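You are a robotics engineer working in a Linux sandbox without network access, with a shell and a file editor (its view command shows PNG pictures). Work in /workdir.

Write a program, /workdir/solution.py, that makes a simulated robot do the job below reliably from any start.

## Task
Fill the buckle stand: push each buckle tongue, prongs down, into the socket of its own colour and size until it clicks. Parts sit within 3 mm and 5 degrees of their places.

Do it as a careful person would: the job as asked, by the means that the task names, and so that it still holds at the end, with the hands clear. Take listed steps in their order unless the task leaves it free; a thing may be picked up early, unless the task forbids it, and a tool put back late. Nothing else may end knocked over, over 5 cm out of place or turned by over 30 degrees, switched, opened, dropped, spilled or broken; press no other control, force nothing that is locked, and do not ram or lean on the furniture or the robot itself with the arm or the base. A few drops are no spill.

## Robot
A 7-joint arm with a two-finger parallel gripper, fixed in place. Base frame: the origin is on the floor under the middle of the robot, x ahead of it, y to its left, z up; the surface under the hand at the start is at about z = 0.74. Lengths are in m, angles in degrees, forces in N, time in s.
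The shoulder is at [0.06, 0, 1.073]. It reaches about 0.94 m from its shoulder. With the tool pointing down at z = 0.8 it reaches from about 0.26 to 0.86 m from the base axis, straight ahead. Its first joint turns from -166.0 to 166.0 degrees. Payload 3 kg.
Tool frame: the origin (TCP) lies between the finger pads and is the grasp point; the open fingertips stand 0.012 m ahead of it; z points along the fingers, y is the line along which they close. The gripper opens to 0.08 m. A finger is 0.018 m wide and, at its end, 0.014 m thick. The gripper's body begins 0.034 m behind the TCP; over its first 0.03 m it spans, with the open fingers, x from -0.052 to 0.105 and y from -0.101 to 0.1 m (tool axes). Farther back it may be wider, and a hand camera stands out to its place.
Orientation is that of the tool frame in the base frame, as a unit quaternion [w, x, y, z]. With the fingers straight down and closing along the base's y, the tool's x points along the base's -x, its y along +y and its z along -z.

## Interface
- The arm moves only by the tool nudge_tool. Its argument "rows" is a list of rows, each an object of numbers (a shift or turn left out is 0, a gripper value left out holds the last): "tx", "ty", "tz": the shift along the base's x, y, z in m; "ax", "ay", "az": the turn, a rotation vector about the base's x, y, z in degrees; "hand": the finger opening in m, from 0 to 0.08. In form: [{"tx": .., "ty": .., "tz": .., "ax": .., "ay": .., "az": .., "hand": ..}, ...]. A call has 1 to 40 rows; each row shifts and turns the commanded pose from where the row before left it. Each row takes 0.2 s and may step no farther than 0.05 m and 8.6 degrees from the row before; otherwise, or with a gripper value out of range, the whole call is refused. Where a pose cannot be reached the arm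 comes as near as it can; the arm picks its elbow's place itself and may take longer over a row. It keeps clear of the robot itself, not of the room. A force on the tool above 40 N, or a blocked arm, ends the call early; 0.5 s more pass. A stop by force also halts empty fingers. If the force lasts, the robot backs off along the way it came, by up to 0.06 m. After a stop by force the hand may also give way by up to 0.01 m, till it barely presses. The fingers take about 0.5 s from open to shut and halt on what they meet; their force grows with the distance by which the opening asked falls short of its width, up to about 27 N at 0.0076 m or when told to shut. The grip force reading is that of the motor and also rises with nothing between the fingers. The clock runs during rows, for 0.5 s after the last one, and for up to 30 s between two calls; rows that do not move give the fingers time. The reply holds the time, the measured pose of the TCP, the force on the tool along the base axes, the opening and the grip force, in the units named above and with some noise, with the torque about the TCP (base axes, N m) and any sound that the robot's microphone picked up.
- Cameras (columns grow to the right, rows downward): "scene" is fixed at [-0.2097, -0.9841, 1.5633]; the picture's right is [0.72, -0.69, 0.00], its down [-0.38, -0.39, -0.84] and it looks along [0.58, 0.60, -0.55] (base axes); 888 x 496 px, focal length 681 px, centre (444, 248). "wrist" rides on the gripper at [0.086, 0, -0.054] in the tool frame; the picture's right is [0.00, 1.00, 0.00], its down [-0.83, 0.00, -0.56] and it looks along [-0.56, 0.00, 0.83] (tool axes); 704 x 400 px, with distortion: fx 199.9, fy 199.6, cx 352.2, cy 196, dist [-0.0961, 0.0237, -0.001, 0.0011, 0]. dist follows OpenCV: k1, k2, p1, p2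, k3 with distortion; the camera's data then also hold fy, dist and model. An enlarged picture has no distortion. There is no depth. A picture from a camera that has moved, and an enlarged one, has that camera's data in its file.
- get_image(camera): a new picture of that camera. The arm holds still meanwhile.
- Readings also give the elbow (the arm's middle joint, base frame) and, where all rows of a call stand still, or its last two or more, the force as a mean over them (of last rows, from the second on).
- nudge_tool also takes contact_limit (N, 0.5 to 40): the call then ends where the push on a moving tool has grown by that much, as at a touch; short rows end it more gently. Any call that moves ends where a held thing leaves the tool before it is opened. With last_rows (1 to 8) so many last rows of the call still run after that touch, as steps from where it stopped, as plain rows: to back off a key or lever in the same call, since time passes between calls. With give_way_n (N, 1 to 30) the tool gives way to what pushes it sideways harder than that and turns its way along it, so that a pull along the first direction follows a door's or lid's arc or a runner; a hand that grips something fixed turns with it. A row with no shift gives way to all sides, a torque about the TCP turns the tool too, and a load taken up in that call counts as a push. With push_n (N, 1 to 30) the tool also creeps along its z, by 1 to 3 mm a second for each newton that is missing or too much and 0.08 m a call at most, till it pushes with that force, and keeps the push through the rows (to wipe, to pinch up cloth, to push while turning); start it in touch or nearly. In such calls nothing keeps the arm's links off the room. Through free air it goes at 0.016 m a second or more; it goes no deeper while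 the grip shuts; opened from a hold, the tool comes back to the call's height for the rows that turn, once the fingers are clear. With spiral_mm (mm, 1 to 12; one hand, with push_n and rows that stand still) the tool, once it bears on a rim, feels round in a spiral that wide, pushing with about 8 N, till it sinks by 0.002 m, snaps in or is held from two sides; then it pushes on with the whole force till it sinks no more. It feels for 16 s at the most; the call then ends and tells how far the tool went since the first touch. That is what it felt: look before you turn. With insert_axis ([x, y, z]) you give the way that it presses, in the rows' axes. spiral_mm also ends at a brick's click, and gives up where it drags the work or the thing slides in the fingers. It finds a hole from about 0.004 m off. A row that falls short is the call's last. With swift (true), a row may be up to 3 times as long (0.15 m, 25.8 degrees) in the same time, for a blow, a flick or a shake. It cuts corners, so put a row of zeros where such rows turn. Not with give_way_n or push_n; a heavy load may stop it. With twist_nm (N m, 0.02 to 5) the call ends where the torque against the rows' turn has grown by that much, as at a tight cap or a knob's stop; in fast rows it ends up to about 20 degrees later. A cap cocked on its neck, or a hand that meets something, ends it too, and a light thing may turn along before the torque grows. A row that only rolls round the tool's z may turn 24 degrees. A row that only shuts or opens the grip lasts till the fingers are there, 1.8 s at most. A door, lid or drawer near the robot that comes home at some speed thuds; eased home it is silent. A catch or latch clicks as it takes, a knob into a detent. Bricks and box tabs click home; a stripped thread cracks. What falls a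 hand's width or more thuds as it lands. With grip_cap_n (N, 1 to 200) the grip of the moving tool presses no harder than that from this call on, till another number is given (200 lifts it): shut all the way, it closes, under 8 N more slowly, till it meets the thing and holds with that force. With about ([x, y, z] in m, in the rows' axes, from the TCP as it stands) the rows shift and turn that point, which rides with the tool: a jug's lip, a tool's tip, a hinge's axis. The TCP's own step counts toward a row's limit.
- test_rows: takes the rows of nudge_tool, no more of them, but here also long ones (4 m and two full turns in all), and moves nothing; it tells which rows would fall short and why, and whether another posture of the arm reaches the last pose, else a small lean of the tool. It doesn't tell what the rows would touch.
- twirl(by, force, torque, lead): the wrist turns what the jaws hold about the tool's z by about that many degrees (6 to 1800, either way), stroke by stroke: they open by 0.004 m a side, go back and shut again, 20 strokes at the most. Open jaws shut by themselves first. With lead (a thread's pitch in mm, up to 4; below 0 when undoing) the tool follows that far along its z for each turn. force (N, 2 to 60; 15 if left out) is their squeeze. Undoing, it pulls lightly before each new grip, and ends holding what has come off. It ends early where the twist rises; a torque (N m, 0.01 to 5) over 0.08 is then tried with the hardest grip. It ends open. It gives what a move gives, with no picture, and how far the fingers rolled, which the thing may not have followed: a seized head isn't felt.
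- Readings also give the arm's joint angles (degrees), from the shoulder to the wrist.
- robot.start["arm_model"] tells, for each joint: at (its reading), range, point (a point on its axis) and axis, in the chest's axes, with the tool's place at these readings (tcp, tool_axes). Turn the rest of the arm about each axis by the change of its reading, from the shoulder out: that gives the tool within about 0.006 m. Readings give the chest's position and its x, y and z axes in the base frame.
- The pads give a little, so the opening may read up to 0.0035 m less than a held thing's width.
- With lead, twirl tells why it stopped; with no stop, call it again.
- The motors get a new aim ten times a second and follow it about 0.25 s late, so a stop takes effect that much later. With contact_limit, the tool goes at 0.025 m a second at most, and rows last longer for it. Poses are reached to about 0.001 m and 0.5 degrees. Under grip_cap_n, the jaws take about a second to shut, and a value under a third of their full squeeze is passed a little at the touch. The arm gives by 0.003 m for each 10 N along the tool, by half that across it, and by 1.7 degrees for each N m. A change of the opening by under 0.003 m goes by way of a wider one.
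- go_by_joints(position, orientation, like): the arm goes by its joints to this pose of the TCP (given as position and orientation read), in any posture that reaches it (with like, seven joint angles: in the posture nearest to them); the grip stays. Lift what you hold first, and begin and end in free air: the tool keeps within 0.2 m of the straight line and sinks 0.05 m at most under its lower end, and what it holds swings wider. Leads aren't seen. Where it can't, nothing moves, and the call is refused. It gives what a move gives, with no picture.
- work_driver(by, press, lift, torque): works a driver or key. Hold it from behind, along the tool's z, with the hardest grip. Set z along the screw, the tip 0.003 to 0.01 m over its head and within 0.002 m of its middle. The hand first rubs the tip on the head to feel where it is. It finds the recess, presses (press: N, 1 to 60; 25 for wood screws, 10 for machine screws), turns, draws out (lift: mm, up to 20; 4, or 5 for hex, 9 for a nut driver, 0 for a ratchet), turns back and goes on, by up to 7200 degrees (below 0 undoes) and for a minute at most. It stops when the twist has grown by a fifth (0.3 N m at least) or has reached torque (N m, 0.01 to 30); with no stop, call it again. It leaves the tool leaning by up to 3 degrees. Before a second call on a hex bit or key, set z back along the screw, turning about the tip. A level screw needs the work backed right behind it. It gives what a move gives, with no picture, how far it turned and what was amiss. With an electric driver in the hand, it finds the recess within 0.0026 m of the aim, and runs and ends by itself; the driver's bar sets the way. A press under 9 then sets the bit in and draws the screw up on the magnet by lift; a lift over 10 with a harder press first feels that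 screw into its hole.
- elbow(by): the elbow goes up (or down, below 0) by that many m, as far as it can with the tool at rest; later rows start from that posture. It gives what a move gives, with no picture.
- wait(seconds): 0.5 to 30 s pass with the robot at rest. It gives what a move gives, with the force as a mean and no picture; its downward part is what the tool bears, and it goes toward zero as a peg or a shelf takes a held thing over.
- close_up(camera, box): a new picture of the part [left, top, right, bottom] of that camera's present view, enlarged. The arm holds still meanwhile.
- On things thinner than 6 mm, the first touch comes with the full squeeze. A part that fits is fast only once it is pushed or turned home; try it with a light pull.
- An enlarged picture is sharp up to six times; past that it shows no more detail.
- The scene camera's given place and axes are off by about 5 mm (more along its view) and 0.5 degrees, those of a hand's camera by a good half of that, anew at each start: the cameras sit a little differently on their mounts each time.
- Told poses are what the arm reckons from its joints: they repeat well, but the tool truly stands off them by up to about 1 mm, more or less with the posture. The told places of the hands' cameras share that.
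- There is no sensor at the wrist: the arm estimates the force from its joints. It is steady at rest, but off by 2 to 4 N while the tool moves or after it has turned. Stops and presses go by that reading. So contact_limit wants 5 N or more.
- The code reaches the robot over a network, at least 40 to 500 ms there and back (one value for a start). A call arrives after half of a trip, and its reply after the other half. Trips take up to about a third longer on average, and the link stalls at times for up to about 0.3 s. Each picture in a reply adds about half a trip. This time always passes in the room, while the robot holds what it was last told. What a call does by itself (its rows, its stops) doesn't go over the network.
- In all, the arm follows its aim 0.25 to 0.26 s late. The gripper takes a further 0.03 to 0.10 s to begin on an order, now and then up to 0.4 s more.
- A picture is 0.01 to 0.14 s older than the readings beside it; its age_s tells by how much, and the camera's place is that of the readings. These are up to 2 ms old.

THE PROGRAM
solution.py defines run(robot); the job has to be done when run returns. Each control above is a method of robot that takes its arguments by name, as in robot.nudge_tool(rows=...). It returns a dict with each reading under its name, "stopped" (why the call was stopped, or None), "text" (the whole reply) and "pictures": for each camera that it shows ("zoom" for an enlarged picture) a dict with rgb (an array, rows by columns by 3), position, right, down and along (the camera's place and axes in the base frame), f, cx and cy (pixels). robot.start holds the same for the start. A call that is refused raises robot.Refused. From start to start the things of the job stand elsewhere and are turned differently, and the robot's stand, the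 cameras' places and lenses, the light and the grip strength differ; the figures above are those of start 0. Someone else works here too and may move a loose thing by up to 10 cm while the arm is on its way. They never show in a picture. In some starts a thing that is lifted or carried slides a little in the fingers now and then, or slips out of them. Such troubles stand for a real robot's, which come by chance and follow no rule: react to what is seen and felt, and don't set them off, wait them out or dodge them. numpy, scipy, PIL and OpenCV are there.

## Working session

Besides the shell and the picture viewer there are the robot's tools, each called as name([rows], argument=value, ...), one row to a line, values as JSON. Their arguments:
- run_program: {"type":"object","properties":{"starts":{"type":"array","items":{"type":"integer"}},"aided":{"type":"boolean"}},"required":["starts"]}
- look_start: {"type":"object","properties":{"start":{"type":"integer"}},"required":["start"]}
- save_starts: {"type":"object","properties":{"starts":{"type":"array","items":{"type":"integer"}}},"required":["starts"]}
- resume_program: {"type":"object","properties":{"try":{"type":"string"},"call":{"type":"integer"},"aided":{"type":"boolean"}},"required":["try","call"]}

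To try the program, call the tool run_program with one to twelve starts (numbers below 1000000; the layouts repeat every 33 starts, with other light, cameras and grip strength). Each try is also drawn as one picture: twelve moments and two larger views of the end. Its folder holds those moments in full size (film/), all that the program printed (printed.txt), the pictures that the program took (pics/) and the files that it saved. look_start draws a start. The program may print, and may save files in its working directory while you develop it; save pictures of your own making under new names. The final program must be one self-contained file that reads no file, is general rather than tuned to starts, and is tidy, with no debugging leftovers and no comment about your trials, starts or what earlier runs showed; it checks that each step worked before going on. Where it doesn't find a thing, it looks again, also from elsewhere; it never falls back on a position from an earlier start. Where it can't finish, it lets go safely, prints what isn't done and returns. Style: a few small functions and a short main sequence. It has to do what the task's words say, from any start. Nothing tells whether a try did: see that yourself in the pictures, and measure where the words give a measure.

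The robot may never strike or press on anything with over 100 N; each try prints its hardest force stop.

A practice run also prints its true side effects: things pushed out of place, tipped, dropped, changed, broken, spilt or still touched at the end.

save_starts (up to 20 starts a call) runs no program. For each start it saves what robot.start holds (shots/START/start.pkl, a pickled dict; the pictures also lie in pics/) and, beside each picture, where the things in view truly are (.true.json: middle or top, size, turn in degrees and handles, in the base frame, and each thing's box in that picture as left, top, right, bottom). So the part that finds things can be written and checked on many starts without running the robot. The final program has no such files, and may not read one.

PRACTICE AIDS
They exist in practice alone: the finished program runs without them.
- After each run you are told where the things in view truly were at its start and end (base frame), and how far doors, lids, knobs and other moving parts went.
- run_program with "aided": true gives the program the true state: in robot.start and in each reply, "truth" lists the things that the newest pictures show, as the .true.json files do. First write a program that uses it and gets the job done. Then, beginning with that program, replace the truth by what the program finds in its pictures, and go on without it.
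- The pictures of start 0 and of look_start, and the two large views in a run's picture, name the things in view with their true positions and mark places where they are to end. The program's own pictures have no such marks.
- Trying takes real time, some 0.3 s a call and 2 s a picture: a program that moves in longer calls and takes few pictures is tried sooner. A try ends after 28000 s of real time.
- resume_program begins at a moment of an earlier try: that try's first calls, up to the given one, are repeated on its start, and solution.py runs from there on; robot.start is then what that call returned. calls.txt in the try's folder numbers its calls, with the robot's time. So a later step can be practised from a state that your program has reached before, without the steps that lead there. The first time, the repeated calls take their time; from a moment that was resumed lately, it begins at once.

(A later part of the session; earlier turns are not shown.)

```bash
cd /workdir && ls -la . src dev runs && wc -l src/*.py && cat dev/build.sh && cat src/a_core.py
```

```text
.:
total 84
drwxr-xr-x  8 agent agent  4096 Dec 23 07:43 .
drwxr-xr-x 22 root  root   4096 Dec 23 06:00 ..
drwxr-xr-x  2 agent agent  4096 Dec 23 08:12 dev
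drwxr-xr-x  2 agent agent  4096 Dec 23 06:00 pics
drwxr-xr-x 13 agent agent  4096 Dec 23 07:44 runs
drwxr-xr-x 35 agent agent  4096 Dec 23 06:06 shots
-rw-r--r--  1 agent agent 52216 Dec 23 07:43 solution.py
drwxr-xr-x  2 agent agent  4096 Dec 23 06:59 src
drwxr-xr-x  3 agent agent  4096 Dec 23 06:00 start0

dev:
total 13284
drwxr-xr-x 2 agent agent    4096 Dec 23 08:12 .
drwxr-xr-x 8 agent agent    4096 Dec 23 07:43 ..
-rw-r--r-- 1 agent agent    2872 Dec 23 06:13 base.py
-rw-r--r-- 1 agent agent     173 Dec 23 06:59 build.sh
-rw-r--r-- 1 agent agent    3630 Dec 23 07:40 bundle.py
-rw-r--r-- 1 agent agent     788 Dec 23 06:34 common.py
-rw-r--r-- 1 agent agent    4868 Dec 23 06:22 eng.py
-rw-r--r-- 1 agent agent    6359 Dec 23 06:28 exp.py
-rw-r--r-- 1 agent agent    2936 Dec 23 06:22 fit_stand.py
-rw-r--r-- 1 agent agent    3846 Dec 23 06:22 fit_tongue.py
-rw-r--r-- 1 agent agent    1246 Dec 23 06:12 handgeo.py
-rw-r--r-- 1 agent agent    4575 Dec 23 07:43 hook.py
-rw-r--r-- 1 agent agent    1657 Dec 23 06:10 kin.py
-rw-r--r-- 1 agent agent    1677 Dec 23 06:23 leaf.py
-rw-r--r-- 1 agent agent    5468 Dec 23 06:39 leaflets.pkl
-rw-r--r-- 1 agent agent     822 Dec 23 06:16 mont.py
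-rw-r--r-- 1 agent agent    1554 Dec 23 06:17 ortho.py
-rw-r--r-- 1 agent agent    1632 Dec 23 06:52 plantest.py
-rw-r--r-- 1 agent agent    1116 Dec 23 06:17 plotlay.py
-rw-r--r-- 1 agent agent     355 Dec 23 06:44 pt.sh
-rw-r--r-- 1 agent agent    1342 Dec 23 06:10 reach.py
-rw-r--r-- 1 agent agent     804 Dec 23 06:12 reach2.py
-rw-r--r-- 1 agent agent    1026 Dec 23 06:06 sheet.py
-rw-r--r-- 1 agent agent 3345236 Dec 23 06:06 sheet0.png
-rw-r--r-- 1 agent agent 3360393 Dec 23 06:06 sheet1.png
-rw-r--r-- 1 agent agent 2428988 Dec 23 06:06 sheet2.png
-rw-r--r-- 1 agent agent    1276 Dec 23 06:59 show.py
-rw-r--r-- 1 agent agent    1118 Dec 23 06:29 showfits.py
-rw-r--r-- 1 agent agent 1985582 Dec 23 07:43 t.png
-rw-r--r-- 1 agent agent    1110 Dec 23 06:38 t1.py
-rw-r--r-- 1 agent agent 2324699 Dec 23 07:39 t2.png
-rw-r--r-- 1 agent agent    1524 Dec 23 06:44 t2.py
-rw-r--r-- 1 agent agent    1197 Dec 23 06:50 t3.py
-rw-r--r-- 1 agent agent    1254 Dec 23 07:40 t4.py
-rw-r--r-- 1 agent agent     934 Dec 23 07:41 t5.py
-rw-r--r-- 1 agent agent    1694 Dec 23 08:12 t6.py
-rw-r--r-- 1 agent agent     656 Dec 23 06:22 tongue_x.npy

runs:
total 52
drwxr-xr-x 13 agent agent 4096 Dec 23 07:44 .
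drwxr-xr-x  8 agent agent 4096 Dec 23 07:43 ..
drwxr-xr-x  3 agent agent 4096 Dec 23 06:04 002_start1
drwxr-xr-x  4 agent agent 4096 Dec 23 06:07 004_start1
drwxr-xr-x  4 agent agent 4096 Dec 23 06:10 005_start1
drwxr-xr-x  4 agent agent 4096 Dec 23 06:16 006_start4
drwxr-xr-x  4 agent agent 4096 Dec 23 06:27 007_start1
drwxr-xr-x  4 agent agent 4096 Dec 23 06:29 008_start1
drwxr-xr-x  4 agent agent 4096 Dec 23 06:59 009_start0
drwxr-xr-x  4 agent agent 4096 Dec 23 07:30 010_start0
drwxr-xr-x  4 agent agent 4096 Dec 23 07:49 011_start0
drwxr-xr-x  4 agent agent 4096 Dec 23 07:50 011_start1
drwxr-xr-x  4 agent agent 4096 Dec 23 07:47 011_start4

src:
total 68
drwxr-xr-x 2 agent agent  4096 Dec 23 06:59 .
drwxr-xr-x 8 agent agent  4096 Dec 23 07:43 ..
-rw-r--r-- 1 agent agent 14613 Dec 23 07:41 a_core.py
-rw-r--r-- 1 agent agent  5252 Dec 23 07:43 b_find.py
-rw-r--r-- 1 agent agent  5104 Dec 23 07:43 c_arm.py
-rw-r--r-- 1 agent agent  8361 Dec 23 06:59 d_plan.py
-rw-r--r-- 1 agent agent  4022 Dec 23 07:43 e_robot.py
-rw-r--r-- 1 agent agent 10289 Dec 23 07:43 f_job.py
  289 src/a_core.py
   98 src/b_find.py
   86 src/c_arm.py
  138 src/d_plan.py
   76 src/e_robot.py
  230 src/f_job.py
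  917 total
cd /workdir; cat src/[a-z]_*.py > solution.py; [ "$1" = final ] || cat dev/hook.py >> solution.py; python -m py_compile solution.py && rm -rf __pycache__; wc -l solution.py
"""Fill the buckle stand.

The tongues lie flat and have to go in prongs down.  Each is gripped across its body with the
hand leaning 45 degrees, so that a quarter turn sets it upright with the hand leaning clear of the
stand.  Tongue and socket are then measured in the same hand-camera pictures, by fitting their
outlines, and the tongue is pushed home.  Poses are 4 x 4 matrices; lengths are in metres.
"""
import contextlib
import itertools

import cv2
import numpy as np
from scipy.ndimage import gaussian_filter1d, map_coordinates
from scipy.optimize import least_squares
from scipy.spatial import ConvexHull
from scipy.spatial.transform import Rotation

MM = 0.001
TABLE = 0.74
LIFT = 0.05
PLAY = 0.018
LEANS = (45, 50, 38, 32, 0, 15, 25, -15, -25)
SKEWS = (0, 90, 15, -15, 75, -75, 30, -30, 60, -60, 45, -45)
UP = np.array([0.0, 0.0, 1.0])
inv, norm = np.linalg.inv, np.linalg.norm


class Trouble(Exception):
    """A step did not work."""


# ---------------------------------------------------------------- geometry

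def frame(place=(0, 0, 0), turn=(0, 0, 0)):
    """The pose at a place, turned by a rotation vector in degrees."""
    pose = np.eye(4)
    pose[:3, :3] = cv2.Rodrigues(np.radians(np.array(turn, float)))[0]
    pose[:3, 3] = place
    return pose


def pose_from(place, axes):
    pose = frame(place)
    pose[:3, :3] = Rotation.from_matrix(np.transpose(axes)).as_matrix()
    return pose


def apply(pose, points):
    return np.asarray(points) @ pose[:3, :3].T + pose[:3, 3]


def placed(pose, spheres):
    return np.c_[apply(pose, spheres[:, :3]), spheres[:, 3]]


def raised(pose, height):
    return frame(UP * height) @ pose


def turn_between(a, b):
    """The rotation vector, in base axes and degrees, that takes pose a to pose b."""
    return Rotation.from_matrix(b[:3, :3] @ a[:3, :3].T).as_rotvec(degrees=True)


def near(a, b, distance, angle):
    return norm((a - b)[:3, 3]) < distance and norm(turn_between(a, b)) < angle


def level(pose, height=TABLE):
    """The pose without its tilt, at this height."""
    return frame((*pose[:2, 3], height), UP * np.degrees(np.arctan2(pose[1, 0], pose[0, 0])))


def box(x, y, z):
    """The corners of a box with limits in mm."""
    return np.array(list(itertools.product(x, y, z))) * MM


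def slab(outline, half):
    """The corners of a plate with an (x, z) outline and a half thickness in mm."""
    return np.array([(x, y, z) for x, z in outline for y in (-half, half)]) * MM


class Shape:
    """Convex solids (colour, corners), with points along the edges of the traced ones.

    A face seen at a glancing angle, with a sine under the gloss, mirrors its surroundings and counts as not seen.
    """

    def __init__(self, traced, plain=(), spacing=MM, gloss=0):
        self.solids, self.gloss = list(traced) + list(plain), gloss
        self.corners = np.vstack([corners for _, corners in self.solids])
        hulls = [ConvexHull(corners) for _, corners in self.solids]
        self.faces = [np.unique(hull.equations.round(7), axis=0) for hull in hulls]
        rows = []
        for index, hull in enumerate(hulls[:len(traced)]):
            for face, slot in np.ndindex(hull.neighbors.shape):
                other = hull.neighbors[face, slot]
                one, two = hull.equations[[face, other], :3]
                if other > face and one @ two < 0.9999:
                    a, b = hull.points[np.delete(hull.simplices[face], slot)]
                    count = int(norm(b - a) / spacing)
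                    rows += [[index, *(a + (b - a) * (k + 0.5) / count), *(b - a), *one, *two]
                             for k in range(count)]
        rows = np.array(rows)
        self.owner = rows[:, 0].astype(int)
        self.points, self.along, self.one, self.two = np.split(rows[:, 1:], 4, axis=1)
        self.colours = np.array([colour for colour, _ in self.solids])[self.owner]

    def outline(self, eye):
        """The edge points where a colour ends as seen from the eye, and their outward directions."""
        rays = self.points - eye
        one, two = (-(rays * n).sum(1) / norm(rays, axis=1) for n in (self.one, self.two))
        ids = np.flatnonzero((np.maximum(one, two) > 1.3 * self.gloss) & (np.minimum(one, two) < self.gloss))
        front = np.where((one > two)[ids, None], self.one[ids], self.two[ids])
        back = (self.one + self.two)[ids] - front
        back -= front * (back * front).sum(1)[:, None]
        out = np.cross(rays[ids], self.along[ids])
        out *= (np.sign((out * back).sum(1)) / norm(out, axis=1))[:, None]
        rays, seen = rays[ids] + out * 0.6 * MM, np.ones(len(ids), bool)
        for index, faces in enumerate(self.faces):
            slope = rays @ faces[:, :3].T + 1e-12
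            hit = -(faces[:, :3] @ eye + faces[:, 3]) / slope
            enter = np.where(slope < 0, hit, -np.inf).max(1)
            crossed = (enter < np.where(slope > 0, hit, np.inf).min(1)) & (self.owner[ids] != index)
            seen &= ~(crossed & ((enter < 1.002) | (self.colours[ids] == self.solids[index][0])))
        return ids[seen], out[seen]


# ---------------------------------------------------------------- the parts

class Buckle:
    """One buckle size.  Tongue axes: x across, y through, z from the shoulder away from the prongs."""

    def __init__(self, colour, width, slot):
        k, h = (width - 40) / 18, width / 2
        self.colour, self.width = colour, width * MM
        half, body, prong, barb = 6.25 + 0.93 * k, 24.2 + 2.4 * k, 30 + 8.4 * k, 12.95 + 3.5 * k
        rim, wall = 72.7 + 9.4 * k, 6.7 + 1.15 * k
        self.thick, self.body, self.prong = (13.5 + 2 * k) * MM, body * MM, prong * MM
        self.mouth, self.middle = np.array([slot, 0, rim]) * MM, UP * (body - prong) / 2 * MM
        guide = [(2.56 + 0.8 * k, 1), (2.56 + 0.8 * k, -23.15 - 6.6 * k), (1.17 + 0.4 * k, -25.85 - 7.2 * k)]
        stem = [(h - 2.72, 1), (h - 5.6, 1), (h - 5.26, -barb - 1), (h - 2.72, -barb - 1)]
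        head = [(h - 5.26, -barb), (h - 0.46, -14.25 - 3.9 * k), (h - 0.58, -19.55 - 5.35 * k),
                (h - 3.38, -26 - 7.3 * k), (h - 5.95, -prong), (h - 8.95 - 1.3 * k, -prong),
                (h - 8.2 - 1.1 * k, -17.85 - 4.7 * k)]
        side = [box((h - 3.9, h), (-half, half), (0, body)), slab(stem, 3.95 + 0.8 * k), slab(head, 3.95 + 0.8 * k)]
        solids = [box((-h, h), (-half, half), (0, 6.1)), box((-h, h), (-half, half), (body - 4.2, body)),
                  box((2 - h, h - 2), (-5.7, 5.7), (11.35 + 1.2 * k, 15.6 + k)),
                  slab(guide + [(-x, z) for x, z in guide], 4.2 + k)] + side + [s * (-1, 1, 1) for s in side]
        self.tongue = Shape([(colour, s) for s in solids], spacing=0.8 * MM, gloss=0.25)
        across, through, waist = (slot - h + 0.3, slot + h - 0.3), (-wall, wall), h - 4 - 0.6 * k
        self.socket = [(colour, box(across, through, z)) for z in ((60.4 + 5.9 * k, rim), (38.2, 43))]
        self.waist = (colour, box((slot - waist, slot + waist), through, (24, rim - 10)))

    def column(self, filled):
        """The corners of a box around the socket, and around its tongue once that is in."""
        half, top = self.width / 2 / MM, (self.mouth[2] + self.body * filled) / MM
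        return box((-half, half), (-8, 8), (0, top)) + self.mouth * (1, 0, 0)


BUCKLES = [Buckle('orange', 28, -132.5), Buckle('green', 33, -80), Buckle('red', 40, -21.5),
           Buckle('blue', 46, 43.5), Buckle('black', 58, 117.5)]
RESTS = [frame(turn=turn) for turn in ((90, 0, 0), (0, 90, 0), (0, 0, 0), (180, 0, 0))]
BASE = box((-164.2, 164.2), (-39.4, 39.4), (3, 24))
LEAFLET = np.array([(x, y, z) for y, z in ((0, 2), (147, 265), (193, 0)) for x in (-210, 210)]) * MM
WALL = box((-2000, 2000), (195, 500), (-700, 1500))
TABLE_TOP = box((-2000, 2000), (-2000, 2000), (-100, 0))
ICONS = [('orange', -50.5, 212), ('green', 50.5, 212), ('red', 151.5, 212), ('blue', -151.5, 79),
         ('orange', -15, 265), ('green', 86, 265), ('red', 187, 265), ('blue', -116, 133)]


def stand_shape(filled=(), base=True):
    seated = [(b.colour, box((-b.width / 2 / MM, b.width / 2 / MM), (-7, 7), (0, b.body / MM)) + b.mouth)
              for b in filled]
    return Shape([s for b in BUCKLES for s in b.socket] + [('black', BASE)] * base,
                 [b.waist for b in BUCKLES] + seated + [('black', BASE)] * (not base), spacing=1.5 * MM)


# ---------------------------------------------------------------- pictures

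TINTS = {'orange': (1, 0, -1), 'green': (-0.6, 1, -0.4), 'red': (1, -0.8, -0.2), 'blue': (-0.8, -0.2, 1)}
HUES = {'orange': (22, 10, 0.5), 'green': (126, 25, 0.3), 'red': (1, 11, 0.45), 'blue': (222, 15, 0.4)}


class View:
    """A picture without distortion, white-balanced, with its camera's pose."""

    def __init__(self, picture, correction=np.eye(4)):
        self.picture = picture
        self.pose = pose_from(picture['position'], [picture[axis] for axis in ('right', 'down', 'along')]) @ correction
        self.focal, self.centre = picture['f'], np.array([picture['cx'], picture['cy']])
        rgb = cv2.GaussianBlur(picture['rgb'].astype('f4'), (0, 0), 0.8)
        some = rgb[::4, ::4].reshape(-1, 3)
        paleness = 2 * some.min(1) - some.max(1)
        self.rgb = rgb * (0.6 / np.median(some[paleness >= np.percentile(paleness, 60)], axis=0).clip(1))
        self.light = self.rgb.mean(2)
        self.size = np.array(self.light.shape[::-1])
        self.maps = {}

    def strength(self, colour):
        """A map that is high on things of this colour, whatever their shading."""
        if colour not in self.maps:
            self.maps[colour] = (0.5 * (self.rgb @ np.float32(TINTS[colour])) / (self.light + 0.12)
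                                 if colour in TINTS else -0.35 * np.log(self.light + 0.06))
        return self.maps[colour]

    def mask(self, colour):
        """1 on the pixels of this colour, else 0."""
        hue, saturation, value = cv2.split(cv2.cvtColor(np.float32(self.rgb), cv2.COLOR_RGB2HSV))
        if colour not in HUES:
            return np.uint8((value < 0.24) & (saturation * value < 0.045))
        middle, spread, least = HUES[colour]
        return np.uint8((np.abs((hue - middle + 180) % 360 - 180) < spread) & (saturation > least)
                        & (saturation * value > 0.045))

    def patches(self, colour, height, hidden=()):
        """The place at this height, and the area, of each patch of a colour outside the hidden solids."""
        mask = cv2.morphologyEx(self.mask(colour), cv2.MORPH_CLOSE, np.ones((3, 3)))
        for corners in hidden:
            cv2.fillConvexPoly(mask, cv2.convexHull(np.int32(self.project(np.eye(4), corners))), 0)
        stats, centres = (part[1:] for part in cv2.connectedComponentsWithStats(mask)[2:])
        rays = np.c_[(centres + 0.5 - self.centre) / self.focal, np.ones(len(centres))] @ self.pose[:3, :3].T
        depths = (height - self.pose[2, 3]) / np.minimum(rays[:, 2], -1e-3)
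        return zip(self.pose[:3, 3] + rays * depths[:, None], stats[:, 4] * (depths / self.focal) ** 2)

    def sample(self, image, pose, points):
        return map_coordinates(image, self.project(pose, points).T[::-1] - 0.5, order=1, mode='nearest')

    def pixels(self, place, length):
        """How many pixels a length at this place takes up."""
        return max(3, length * self.focal / norm(place - self.pose[:3, 3]))

    def project(self, pose, points):
        seen = apply(inv(self.pose) @ pose, points)
        return seen[:, :2] / seen[:, 2:].clip(0.01) * self.focal + self.centre

    def edges(self, shape, pose, reach):
        """For the outline's points: ids, pixels, normals, and the offset and weight of the edge found."""
        ids, out = shape.outline((inv(pose) @ self.pose)[:3, 3])
        pixels = self.project(pose, shape.points[ids])
        inside = ((pixels > 3) & (pixels < self.size - 3)).all(1)
        ids, out, pixels = ids[inside], out[inside], pixels[inside]
        normals = (self.project(pose, shape.points[ids] + shape.along[ids] * 0.001) - pixels)[:, ::-1] * (1, -1)
        outward = self.project(pose, shape.points[ids] + out * 0.1 * MM) - pixels
        normals *= (np.sign((normals * outward).sum(1)) / norm(normals, axis=1).clip(1e-9))[:, None]
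        steps = np.arange(-reach - 2, reach + 2.1, 0.5)
        probes = pixels[:, None] + steps[:, None] * normals[:, None] - 0.5
        profile = np.zeros(probes.shape[:2])
        for colour in set(shape.colours[ids]):
            own = shape.colours[ids] == colour
            profile[own] = map_coordinates(self.strength(colour), [probes[own, :, 1], probes[own, :, 0]],
                                           order=1, mode='nearest')
        fall = -2 * gaussian_filter1d(profile, 1.5, axis=1, order=1)
        before, here, after = fall[:, :-2], fall[:, 1:-1], fall[:, 2:]
        merit = ((here >= before) & (here > after)) * here.clip(0, 0.08) * np.exp(-0.5 * (steps[1:-1] / reach) ** 2)
        best = np.arange(len(ids)), merit.argmax(1)
        bend = np.minimum(before - 2 * here + after, -1e-9)[best]
        offsets = steps[1:-1][best[1]] + 0.25 * ((before - after)[best] / bend).clip(-1, 1)
        weights = ((here[best] - 0.01) / 0.04).clip(0, 1) * (merit[best] > 0)
        return ids, pixels, normals, offsets, weights


def fit(view, shape, pose, free, reach=12):
    """Move the pose until the shape's outline lies on the picture's edges.

    free gives, per own axis of the shape, how far it may plausibly shift (mm) and turn (degrees);
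    reach is the first search range in pixels.  Returns the pose and the share of the outline matched.
    """
    units, moved = np.array(free) * [MM, MM, MM, 1, 1, 1], np.zeros(6)
    nudges = [frame(step[:3], step[3:]) for step in np.diag(units) * 1e-3]
    for span in np.repeat(np.geomspace(reach, 2.5, 4), 3):
        ids, pixels, normals, offsets, weights = view.edges(shape, pose, span)
        if weights.sum() < 15:
            return pose, 0.0
        slopes = np.array([((view.project(pose @ nudge, shape.points[ids]) - pixels) * normals).sum(1) * 1e3
                           for nudge in nudges] + [np.full(len(ids), 0.5)]).T
        trust = weights / (1 + (offsets / (0.3 * span)) ** 2) / span ** 2
        step = np.linalg.solve(slopes.T @ (slopes * trust[:, None]) + np.eye(7),
                               slopes.T @ (trust * offsets) - np.r_[moved, 0])[:6]
        moved += step
        pose = pose @ frame((step * units)[:3], (step * units)[3:])
    return pose, float(np.mean((weights > 0.2) & (np.abs(offsets) < 1.5)))


def best(fits):
    return max(fits, key=lambda fitted: fitted[1])
```

```bash
cd /workdir && cat src/b_find.py src/c_arm.py
```

```text
def stand_guess(view):
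    """A rough pose of the stand from its row of coloured sockets, or None."""
    coloured, best, best_score = BUCKLES[:4], None, 0.5
    masks = {b.colour: cv2.dilate(view.mask(b.colour), np.ones((3, 3))) for b in BUCKLES}
    marks = [(b.colour, box((-8, 0, 8), (0,), (-20, -12, -4)) + b.mouth) for b in BUCKLES]
    marks.append(('black', box(range(-150, 151, 30), (-30, 30), (20,))))
    spots = [(b, place) for b in coloured for place, area in view.patches(b.colour, TABLE + b.mouth[2] - 0.018)
             if 1e-4 < area < 5e-3]
    for (one, here), (two, there) in itertools.combinations(spots, 2):
        span, way = two.mouth[0] - one.mouth[0], (there - here)[:2]
        if span > 0 and abs(norm(way) - span) < 0.02:
            pose = frame((*(here + there)[:2] / 2, TABLE), UP * np.degrees(np.arctan2(way[1], way[0])))
            pose = pose @ frame((-(one.mouth[0] + two.mouth[0]) / 2, 0, 0))
            score = np.mean([view.sample(masks[colour], pose, points).mean() for colour, points in marks])
            if score > best_score:
                best, best_score = pose, score
    return best


def leaflet_guess(view, front):
    """The pose of the leaflet's lower edge behind the stand, from its printed tongues, or None."""
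    poses = np.array([front @ frame((x * MM, y * MM, 0), UP * turn) for x in range(-160, 161, 4)
                      for y in range(40, 161, 4) for turn in range(-25, 26)])
    matches = []
    for colour, across, up in ICONS:
        places = poses[:, :3] @ (across * MM, up * 0.488 * MM, (2 + up * 0.873) * MM, 1)
        matches.append(view.sample(cv2.GaussianBlur(view.strength(colour), (0, 0), 1.5), np.eye(4), places))
    scores = np.mean(np.sqrt(np.clip(matches, 0, 0.3)), axis=0)
    return poses[scores.argmax()] if scores.max() > 0.25 else None


def resting(buckle, rotation, place):
    """The tongue's pose with this rotation, on the table, its middle over the place."""
    pose = frame((*place[:2], 0)) @ rotation @ frame(-buckle.middle)
    return raised(pose, TABLE - apply(pose, buckle.tongue.corners)[:, 2].min())


def sharp(image):
    """The image without its soft shading."""
    return image - 0.9 * cv2.GaussianBlur(image, (0, 0), 3)


def silhouette_matches(view, buckle, place, rest):
    """Poses near the place of a tongue that rests this way up, the likeliest first."""
    cell, eye, matches = 1.25 * MM, view.pose[:3, 3], []
    grid = place + np.c_[np.mgrid[-60:60, -60:60].T.reshape(-1, 2), np.zeros(14400)] * cell
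    plan = sharp(np.float32(view.sample(view.strength(buckle.colour), np.eye(4), grid).reshape(120, 120)))
    for turn in range(0, 360, 10):
        pose, shadow = resting(buckle, frame(turn=UP * turn) @ rest, place), np.zeros((80, 80), 'f4')
        for _, corners in buckle.tongue.solids:
            rays = apply(pose, corners) - eye
            cells = (eye + rays * (place[2] - eye[2]) / rays[:, 2:] - place)[:, :2] / cell + 40
            cv2.fillConvexPoly(shadow, cv2.convexHull(np.int32(cells.round())), 1)
        _, likeness, _, (x, y) = cv2.minMaxLoc(cv2.matchTemplate(plan, sharp(shadow), cv2.TM_CCOEFF_NORMED))
        matches.append((likeness, frame(((x - 20) * cell, (y - 20) * cell, 0)) @ pose))
    return [pose for _, pose in sorted(matches, key=lambda match: -match[0])]


def tongue_guess(view, buckle, place):
    """The pose of a tongue that rests near the place, and the share of its outline that is matched."""
    fits, reach = [], view.pixels(place, 3 * MM)
    for rest, count, credit in zip(RESTS, (6, 3, 2, 2), (1, 0.8, 0.8, 0.8)):
        upright = np.abs(rest[2, :3])
        free = np.r_[4 - 2.5 * upright, 0.3 + 6 * upright]
        guesses = silhouette_matches(view, buckle, place, rest)[:count]
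        pose, _ = best(fit(view, buckle.tongue, guess, free, reach) for guess in guesses)
        pose, score = best(fit(view, buckle.tongue, pose @ frame(UP * z), free, reach) for z in (0, 0.004, -0.004))
        fits.append((pose, score * credit))
        if score * credit > 0.65:
            break
    return best(fits)


def stand_fit(view, guesses, filled=()):
    """The stand's pose, fitted from the best of some rough ones, and the share of its outline that is matched."""
    shape, fits = stand_shape(filled), [(None, 0)]
    for pose in [guess for guess in guesses if guess is not None]:
        for reach in (0.015, 0.006, 0.003):
            pose, score = fit(view, shape, pose, (10, 10, 4, 0.3, 0.3, 2), view.pixels(pose[:3, 3], reach))
        fits.append((pose, score))
    return best(fits)


def camera_offset(sightings):
    """How the camera sits off its given pose, and the stand's pose, from (camera, stand) pose pairs."""

    def poses(x):
        return frame(x[:3] * 3 * MM, x[3:6] * 0.3), level(sightings[0][1]) @ frame((x[6] * MM, x[7] * MM, 0), UP * x[8])

    def errors(x):
        offset, stand = poses(x)
        misses = [inv(stand) @ camera @ offset @ inv(camera) @ seen for camera, seen in sightings]
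        return np.concatenate([x[:6]] + [np.r_[miss[:3, 3] / (0.5 * MM), turn_between(np.eye(4), miss) / (0.6, 0.2, 0.2)]
                                         for miss in misses])

    return poses(least_squares(errors, np.zeros(9), loss='soft_l1').x)


# ---------------------------------------------------------------- the arm

FOREARM = np.array([(0, 10, 60), (0, 75, 58), (70, 80, 42), (140, 60, 45), (210, 15, 62), (290, 0, 65)]) * MM


def hand_spheres(gap):
    """Spheres (x, y, z, radius) in tool axes that cover the fingers, the hand and its camera."""
    finger = min(gap, 0.08) / 2 / MM
    spheres = [(93, 0, -64, 20), (55, 0, -80, 12), (0, 0, -130, 46), (0, 0, -180, 55), (0, 0, -220, 52)]
    for side in (-1, 1):
        spheres += [(0, side * (finger + 7), 1, 10), (0, side * (finger + 17), -22, 12), (-45, side * 11, -53, 9),
                    (0, side * 76, -112, 27), (0, side * 89, -47, 13)]
        spheres += [(0, side * min(y, 102 - r), z, r) for y in (12, 36, 58, 79) for z, r in ((-56, 23), (-82, 27))]
    return np.array(spheres) * MM


def fingertips(gap):
    """The corners, in tool axes, of boxes around the two dark fingertips."""
    return [box((-12, 12), (side * (gap / 2 / MM - 2), side * (gap / 2 / MM + 17)), (-14, 14)) for side in (-1, 1)]


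class Kinematics:
    """Forward and inverse kinematics from the robot's own arm model, for rows of joint angles in degrees."""

    def __init__(self, start):
        model, chest = start['arm_model'], pose_from(start['chest position'], start['chest axes'])
        self.at, (self.low, self.high) = np.array(model['at']), np.transpose(model['range']) + [[6], [-6]]
        self.low[2:4], self.high[2], self.high[5] = (-80, 36), 80, 130  # elbow up and bent, hand off the forearm
        self.points, self.axes = apply(chest, model['point']), np.array(model['axis']) @ chest[:3, :3].T
        self.axes /= norm(self.axes, axis=1)[:, None]
        self.tool = chest @ pose_from(model['tcp'], model['tool_axes'])

    def forward(self, joints):
        """The tool's poses, and a point and the axis of each joint."""
        vectors = (self.axes * (joints - self.at)[..., None]).reshape(-1, 3)
        links = np.tile(np.eye(4), (len(joints), 7, 1, 1))
        links[..., :3, :3] = Rotation.from_rotvec(vectors, degrees=True).as_matrix().reshape(-1, 7, 3, 3)
        links[..., :3, 3:] = (np.eye(3) - links[..., :3, :3]) @ self.points[..., None]
        for index in range(1, 7):
            links[:, index] = links[:, index - 1] @ links[:, index]
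        points, axes = ((links[..., :3, :3] @ v[..., None])[..., 0] for v in (self.points, self.axes))
        return links[:, 6] @ self.tool, points + links[..., :3, 3], axes

    def spheres(self, joints, hand):
        """For each posture, spheres (x, y, z, radius) that cover the hand and the forearm."""
        return np.array([np.vstack([placed(pose, hand), [*points[3], 0.11],
                                    np.c_[points[5] + FOREARM[:, :2] @ [-axes[4], axes[5]], FOREARM[:, 2]]])
                         for pose, points, axes in zip(*self.forward(joints))])

    def strain(self, joints):
        """For each joint, a measure that grows toward its limits."""
        return np.exp((joints - self.high) / 15) + np.exp((self.low - joints) / 15)

    def solve(self, goals, joints, stiffness=0.3, easing=0):
        """Postures near the given ones for these poses, and which are reached.  Stiffness 0: their places only."""
        for count in range(easing + 15):
            poses, points, axes = self.forward(joints)
            turns = Rotation.from_matrix(goals[..., :3, :3] @ poses[:, :3, :3].mT).as_rotvec()
            error = np.c_[goals[..., :3, 3] - poses[:, :3, 3], stiffness * turns][..., None]
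            slopes = np.dstack([np.cross(axes, poses[:, None, :3, 3] - points), stiffness * axes]).mT
            ease = (self.strain(joints - 1) - self.strain(joints + 1))[..., None] * 2 * (count < easing)
            for _ in range(2):
                damped = slopes @ slopes.mT + 3e-4 * np.eye(6)
                step = np.degrees(ease + slopes.mT @ np.linalg.solve(damped, error - slopes @ ease))[..., 0]
                slopes = slopes * ~(((joints <= self.low) & (step < 0)) | ((joints >= self.high) & (step > 0)))[:, None]
            step *= 20 / np.abs(step).max(1, keepdims=True).clip(20)
            joints = (joints + step).clip(self.low, self.high)
        return joints, norm(error[..., 0], axis=1) < MM

    def postures(self, *goals):
        """The different postures at the last of these poses from which the arm can pass through them all."""
        heading = np.degrees(np.arctan2(*(goals[0][:3, 3] - self.points[0])[1::-1]))
        joints = np.array([(heading, 45, 0, 95, forearm, 20, roll) for forearm in (0, 70, -70, 135, -135)
                           for roll in (70, 0, -90, -170)])
        joints, good = self.solve(goals[0], joints, easing=35)
        for goal in goals[1:]:
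            before = joints
            joints, reached = self.solve(goal, joints)
            good &= reached & (np.abs(joints - before).max(1) < 35)
        found = []
        for posture in sorted(joints[good], key=lambda posture: self.strain(posture).sum()):
            if all(np.abs(posture - other).max() > 25 for other in found):
                found.append(posture)
        return found
```

```bash
cd /workdir && cat src/d_plan.py src/e_robot.py
```

```text
# ---------------------------------------------------------------- planning

class Room:
    """Where things are, and how far the arm is from them."""

    def __init__(self, stand, leaflet):
        self.stand, self.leaflet, self.loose, self.filled, self.seen_table = stand, leaflet, {}, [], []

    def fixtures(self):
        return [(self.leaflet, LEAFLET), (self.stand, BASE)] + [(self.stand, b.column(b in self.filled)) for b in BUCKLES]

    def clearance(self, skip=None, sunk=0):
        """A function that gives the least distance of spheres from the table, the wall and all things but one."""
        solids = self.fixtures() + [(self.leaflet, WALL), (frame(UP * (TABLE - sunk)), TABLE_TOP)]
        solids += [(pose, b.tongue.corners) for b, pose in self.loose.items() if b is not skip]
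        around = np.array([d for d in itertools.product((-1, 0, 1), repeat=3) if any(d)] + [(0, -263, 147)])
        normals = np.array([around / norm(around, axis=1)[:, None] @ pose[:3, :3].T for pose, _ in solids])
        extents = np.array([(apply(*solid) @ n.T).max(0) for solid, n in zip(solids, normals)])
        return lambda spheres: ((np.tensordot(spheres[..., :3], normals, (-1, -1)) - extents).max(-1).min(-1)
                                - spheres[..., 3]).min(-1)

    def on_table(self, place):
        x, y, _ = apply(inv(self.leaflet), place)
        return abs(x) < 0.7 and -0.4 < y < 0.22

    def exposure(self, places):
        """How far places lie beyond the known table top, or too near the stand or leaflet to put a thing down."""
        outlines = [apply(*solid) for solid in self.fixtures()[:2]]
        beyond = [(np.c_[places[:, :2], np.ones(len(places))] @ ConvexHull(outline[:, :2]).equations.T).max(1)
                  for outline in outlines + [np.vstack(outlines + self.seen_table)]]
        return np.max([0.05 - beyond[0], 0.05 - beyond[1], beyond[2] - 0.01], axis=0).clip(0)

    def seat(self, buckle, held):
        """The tongue's pose in its socket, turned so that the hand that holds it is on the robot's side."""
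        seat = self.stand @ frame(buckle.mouth)
        outward = (seat @ inv(held))[:2, 2] @ self.leaflet[:2, 1] > 0
        return seat if outward else seat @ frame(turn=UP * 180)


def suits_socket(held):
    """Whether a tongue with this pose in the hand can be put in with the hand leaning and its camera below."""
    lean = np.degrees(np.arctan2(-held[2, 2], -held[0, 2]))
    return abs(held[1, 0]) > 0.99 and 27 < lean < 58


def grasp(buckle, pose, skew, lean, shift=0):
    """The tool pose that grips a resting tongue, and the opening to come with.

    With no skew the fingers close on the sides of its body.  A positive lean lifts the camera.
    With a shift one finger comes down farther off, and the other draws the tongue toward it.
    """
    across = pose[:3, 0] if abs(pose[2, 0]) < 0.7 else pose[:3, 1]
    centre = apply(pose, UP * buckle.body / 2 if abs(np.cos(np.radians(skew))) > 0.8 else buckle.middle)
    tool = frame(centre, UP * (skew + np.degrees(np.arctan2(across[1], across[0])) + 90)) @ frame(turn=(180, 0, 0))
    points = apply(inv(tool) @ pose, buckle.tongue.points)
    between = points[np.abs(points[:, 0]) < 0.013, 1]
    tool = tool @ frame((0, (between.max() + between.min()) / 2 + shift, 0), (0, lean, 0)) @ frame(UP * -0.008)
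    lowest = apply(tool, box((-9, 9), (0,), (12,)))[:, 2].min()
    return raised(tool, max(0, TABLE + 1.5 * MM - lowest)), np.ptp(between) + 2 * abs(shift) + PLAY


def descent(tool, opening):
    """The hand's spheres as it comes straight down to a tool pose."""
    return np.vstack([placed(raised(tool, up), hand_spheres(opening)) for up in (0, LIFT / 2, LIFT)])


def approaches(model, clearance, tool, opening):
    """The postures above a tool pose from which the hand can come straight down to it."""
    if opening > 0.088 or clearance(descent(tool, opening)) < 0.002:
        return []
    return [joints for joints in model.postures(tool, raised(tool, LIFT))
            if clearance(model.spheres(model.solve(tool, joints[None])[0], hand_spheres(opening))) >= 0.002]


def socket_approaches(model, room, buckle, held):
    """The postures before the socket from which the held tongue can be put in."""
    if not suits_socket(held):
        return []
    tool = room.seat(buckle, held) @ inv(held)
    hover = raised(tool, buckle.prong + 0.015)
    ways = (model.postures(tool, hover, frame(tool[:3, 2] * (-back, -back, 0)) @ hover) for back in (0.09, 0.04, 0))
    return next(filter(None, ways), [])


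def plan_lay_down(model, room, buckle, held, opening):
    """A tool pose, and the postures above it, that lays the held tongue where it can be gripped for its socket."""
    clearance, roomy = room.clearance(buckle), room.clearance(buckle, sunk=0.1)
    spots = apply(room.leaflet, box(range(-420, 421, 30), range(-280, -99, 20), (0,)))
    spots = [spot for spot in spots[room.exposure(spots) == 0]
             if all(norm(spot - apply(pose, b.middle)) > 0.085 for b, pose in room.loose.items() if b is not buckle)]
    here, heading = room.loose[buckle][:3, 3], turn_between(np.eye(4), room.leaflet)[2]
    spots.sort(key=lambda spot: 0.3 * norm(spot - here) + abs(norm(spot[:2]) - 0.62))
    for spot, turn in itertools.product(spots[:60], (0, 30, -30, 60, -60, 90, -90)):
        flat = resting(buckle, frame(turn=UP * (heading + turn)) @ RESTS[0], spot)
        tool = min((flat @ frame(turn=UP * flip) @ inv(held) for flip in (0, 180)), key=lambda tool: tool[2, 2])
        ways = [(tool, opening), grasp(buckle, flat, 0, 45), grasp(buckle, flat, 0, 50)]
        if all(roomy(descent(*way)) > 0.018 for way in ways) and all(approaches(model, clearance, *way) for way in ways):
            return tool, approaches(model, clearance, tool, opening)
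    return None


def plan_pick(model, room, buckle):
    """The tool pose, opening and postures to pick the tongue up: for its socket, or else to lay it down better."""
    pose, clearance, roomy = room.loose[buckle], room.clearance(buckle), room.clearance(buckle, sunk=0.1)
    ways = []
    for skew, side, lean, shift in itertools.product(SKEWS, (0, 180), LEANS, (0, 0.008, -0.008)):
        tool, opening = grasp(buckle, pose, skew + side, lean, shift)
        cost = (SKEWS.index(skew) + 0.1 * LEANS.index(lean) + 4 * bool(shift)
                + 1000 * max(0, 0.013 - roomy(descent(tool, opening))))
        ways.append((cost - 6 * suits_socket(inv(tool) @ pose), tool, opening))
    for _, tool, opening in sorted(ways, key=lambda way: way[0]):
        postures, held = approaches(model, clearance, tool, opening), inv(tool) @ pose
        if postures and (socket_approaches(model, room, buckle, held) if suits_socket(held)
                         else plan_lay_down(model, room, buckle, held, opening)):
            return tool, opening, postures
    raise Trouble('the hand cannot get at the tongue')


def route(model, room, start, goals, hand, carried=None):
    """The postures on the best clear way from the start to one of the goals.  It is low and over open table."""
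    clearance, ways = room.clearance(skip=carried), []
    for goal, up, back in itertools.product(goals, (0, 0.04, 0.08, 0.14, 0.22), (0, 0.05, 0.1, 0.16)):
        ends = model.forward(np.array([start, goal]))[0]
        count = 2 + int(max(np.abs(goal - start).max() / 40, norm((ends[1] - ends[0])[:3, 3]) / 0.15))
        stops = frame(UP * up - room.leaflet[:3, 1] * back) @ np.linspace(*ends, count)
        cost = up + 0.3 * back + np.abs(goal - start).sum() / 1500 + 0.3 * model.strain(goal).sum()
        ways.append((cost + (10 * room.exposure(stops[:, :3, 3]).mean() if carried else 0), goal, stops))
    for _, goal, stops in sorted(ways, key=lambda way: way[0]):
        stops[:, :3, :3] = np.eye(3)
        path = np.vstack([start, model.solve(stops, np.linspace(start, goal, len(stops)), stiffness=0)[0], goal])
        path = path[np.r_[True, np.abs(np.diff(path, axis=0)).max(1) > 0.5]]
        samples = np.vstack([start] + [np.linspace(a, b, 7)[1:] for a, b in zip(path, path[1:])])
        gaps, gone = clearance(model.spheres(samples, hand)), np.arange(len(samples)) * MM - 2 * MM
        if (gaps >= np.minimum(0.02, np.minimum(gaps[0] + gone, gaps[-1] + gone[::-1]))).all():
            return path[1:]
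    raise Trouble('there is no clear way')


# ---------------------------------------------------------------- the robot

class Arm:
    """The robot's controls and cameras, its latest readings, and the pose in the hand of what it holds."""

    def __init__(self, robot):
        self.robot, self.model, self.held = robot, Kinematics(robot.start), None
        self.note(robot.start)
        self.aim, self.offsets = self.pose, {'wrist': np.eye(4), 'scene': np.eye(4)}
        self.mount = inv(self.pose) @ View(robot.start['pictures']['wrist']).pose

    def note(self, reply):
        self.pose = frame(reply['position'])
        self.pose[:3, :3] = Rotation.from_quat(np.roll(reply['orientation'], -1)).as_matrix()
        self.joints, self.gap = np.array(reply['joint angles']), reply['finger_gap']
        self.force, self.sound = np.array(reply['contact_force']), reply['text'].partition('heard:')[2]

    def call(self, control, goal, **arguments):
        """Use a control that takes the tool to a goal, and check that what was held is still there."""
        try:
            reply = getattr(self.robot, control)(**arguments)
        except self.robot.Refused as refusal:
            raise Trouble(f'the robot refused: {refusal}')
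        self.note(reply)
        if reply['stopped']:
            way = (goal - self.aim)[:3, 3] + 1e-9
            on_line = frame(way * ((self.pose - goal)[:3, 3] @ way) / (way @ way)) @ goal
            goal = on_line if near(on_line, self.pose, 0.004, 2) else self.pose
        self.aim = goal
        if self.held is not None and self.gap < 0.006:
            self.held = None
            raise Trouble('it has slipped out of the fingers')
        return reply['stopped']

    def move(self, goal, step=0.03, **limits):
        """Go straight to a tool pose.  Returns whether nothing stopped the move."""
        shift, turn = (goal - self.aim)[:3, 3], turn_between(self.aim, goal)
        count = int(np.clip(np.ceil(max(norm(shift) / step, norm(turn) / 6)), 1, 40))
        row = dict(zip(('tx', 'ty', 'tz', 'ax', 'ay', 'az'), (np.r_[shift, turn] / count).tolist()))
        return not self.call('nudge_tool', goal, rows=[row] * count, **limits)

    def grip(self, opening):
        self.held = None
        self.call('nudge_tool', self.aim, rows=[{'hand': min(float(opening), 0.08)}])

    def swing(self, joints):
        """Go to a posture."""
        goal = self.model.forward(joints[None])[0][0]
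        turn = np.roll(Rotation.from_matrix(goal[:3, :3]).as_quat(), 1)
        if self.call('go_by_joints', goal, position=goal[:3, 3].tolist(), orientation=turn.tolist(), like=joints.tolist()):
            raise Trouble('the arm was stopped on its way')

    def travel(self, room, postures, carried=None):
        """Go by a clear way to one of the postures."""
        hand = hand_spheres(self.gap)
        if carried:
            hand = np.vstack([hand, [*apply(self.held, carried.middle), 0.035]])
        for joints in route(self.model, room, self.joints, postures, hand, carried):
            self.swing(joints)

    def look(self, camera, points=None):
        """A view through a camera, enlarged around the points if there are any."""
        lens = self.robot.start['pictures'][camera]
        size = np.array(lens['rgb'].shape[1::-1])
        corners = np.r_[0, 0, size]
        if points is not None:
            eye = (self.pose @ self.mount if camera == 'wrist' else View(lens).pose) @ self.offsets[camera]
            matrix = np.array([[lens['f'], 0, lens['cx']], [0, lens.get('fy', lens['f']), lens['cy']], [0, 0, 1]])
            pixels = cv2.projectPoints(apply(inv(eye), points), np.zeros(3), np.zeros(3), matrix, lens.get('dist'))[0]
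            corners = np.r_[(pixels.min(0)[0] - 12).clip(0, size - 40), (pixels.max(0)[0] + 12).clip(40, size)]
        view = View(self.robot.close_up(camera=camera, box=corners.tolist())['pictures']['zoom'], self.offsets[camera])
        if camera == 'wrist':
            self.pose = view.pose @ inv(self.mount @ self.offsets[camera])
        return view
```

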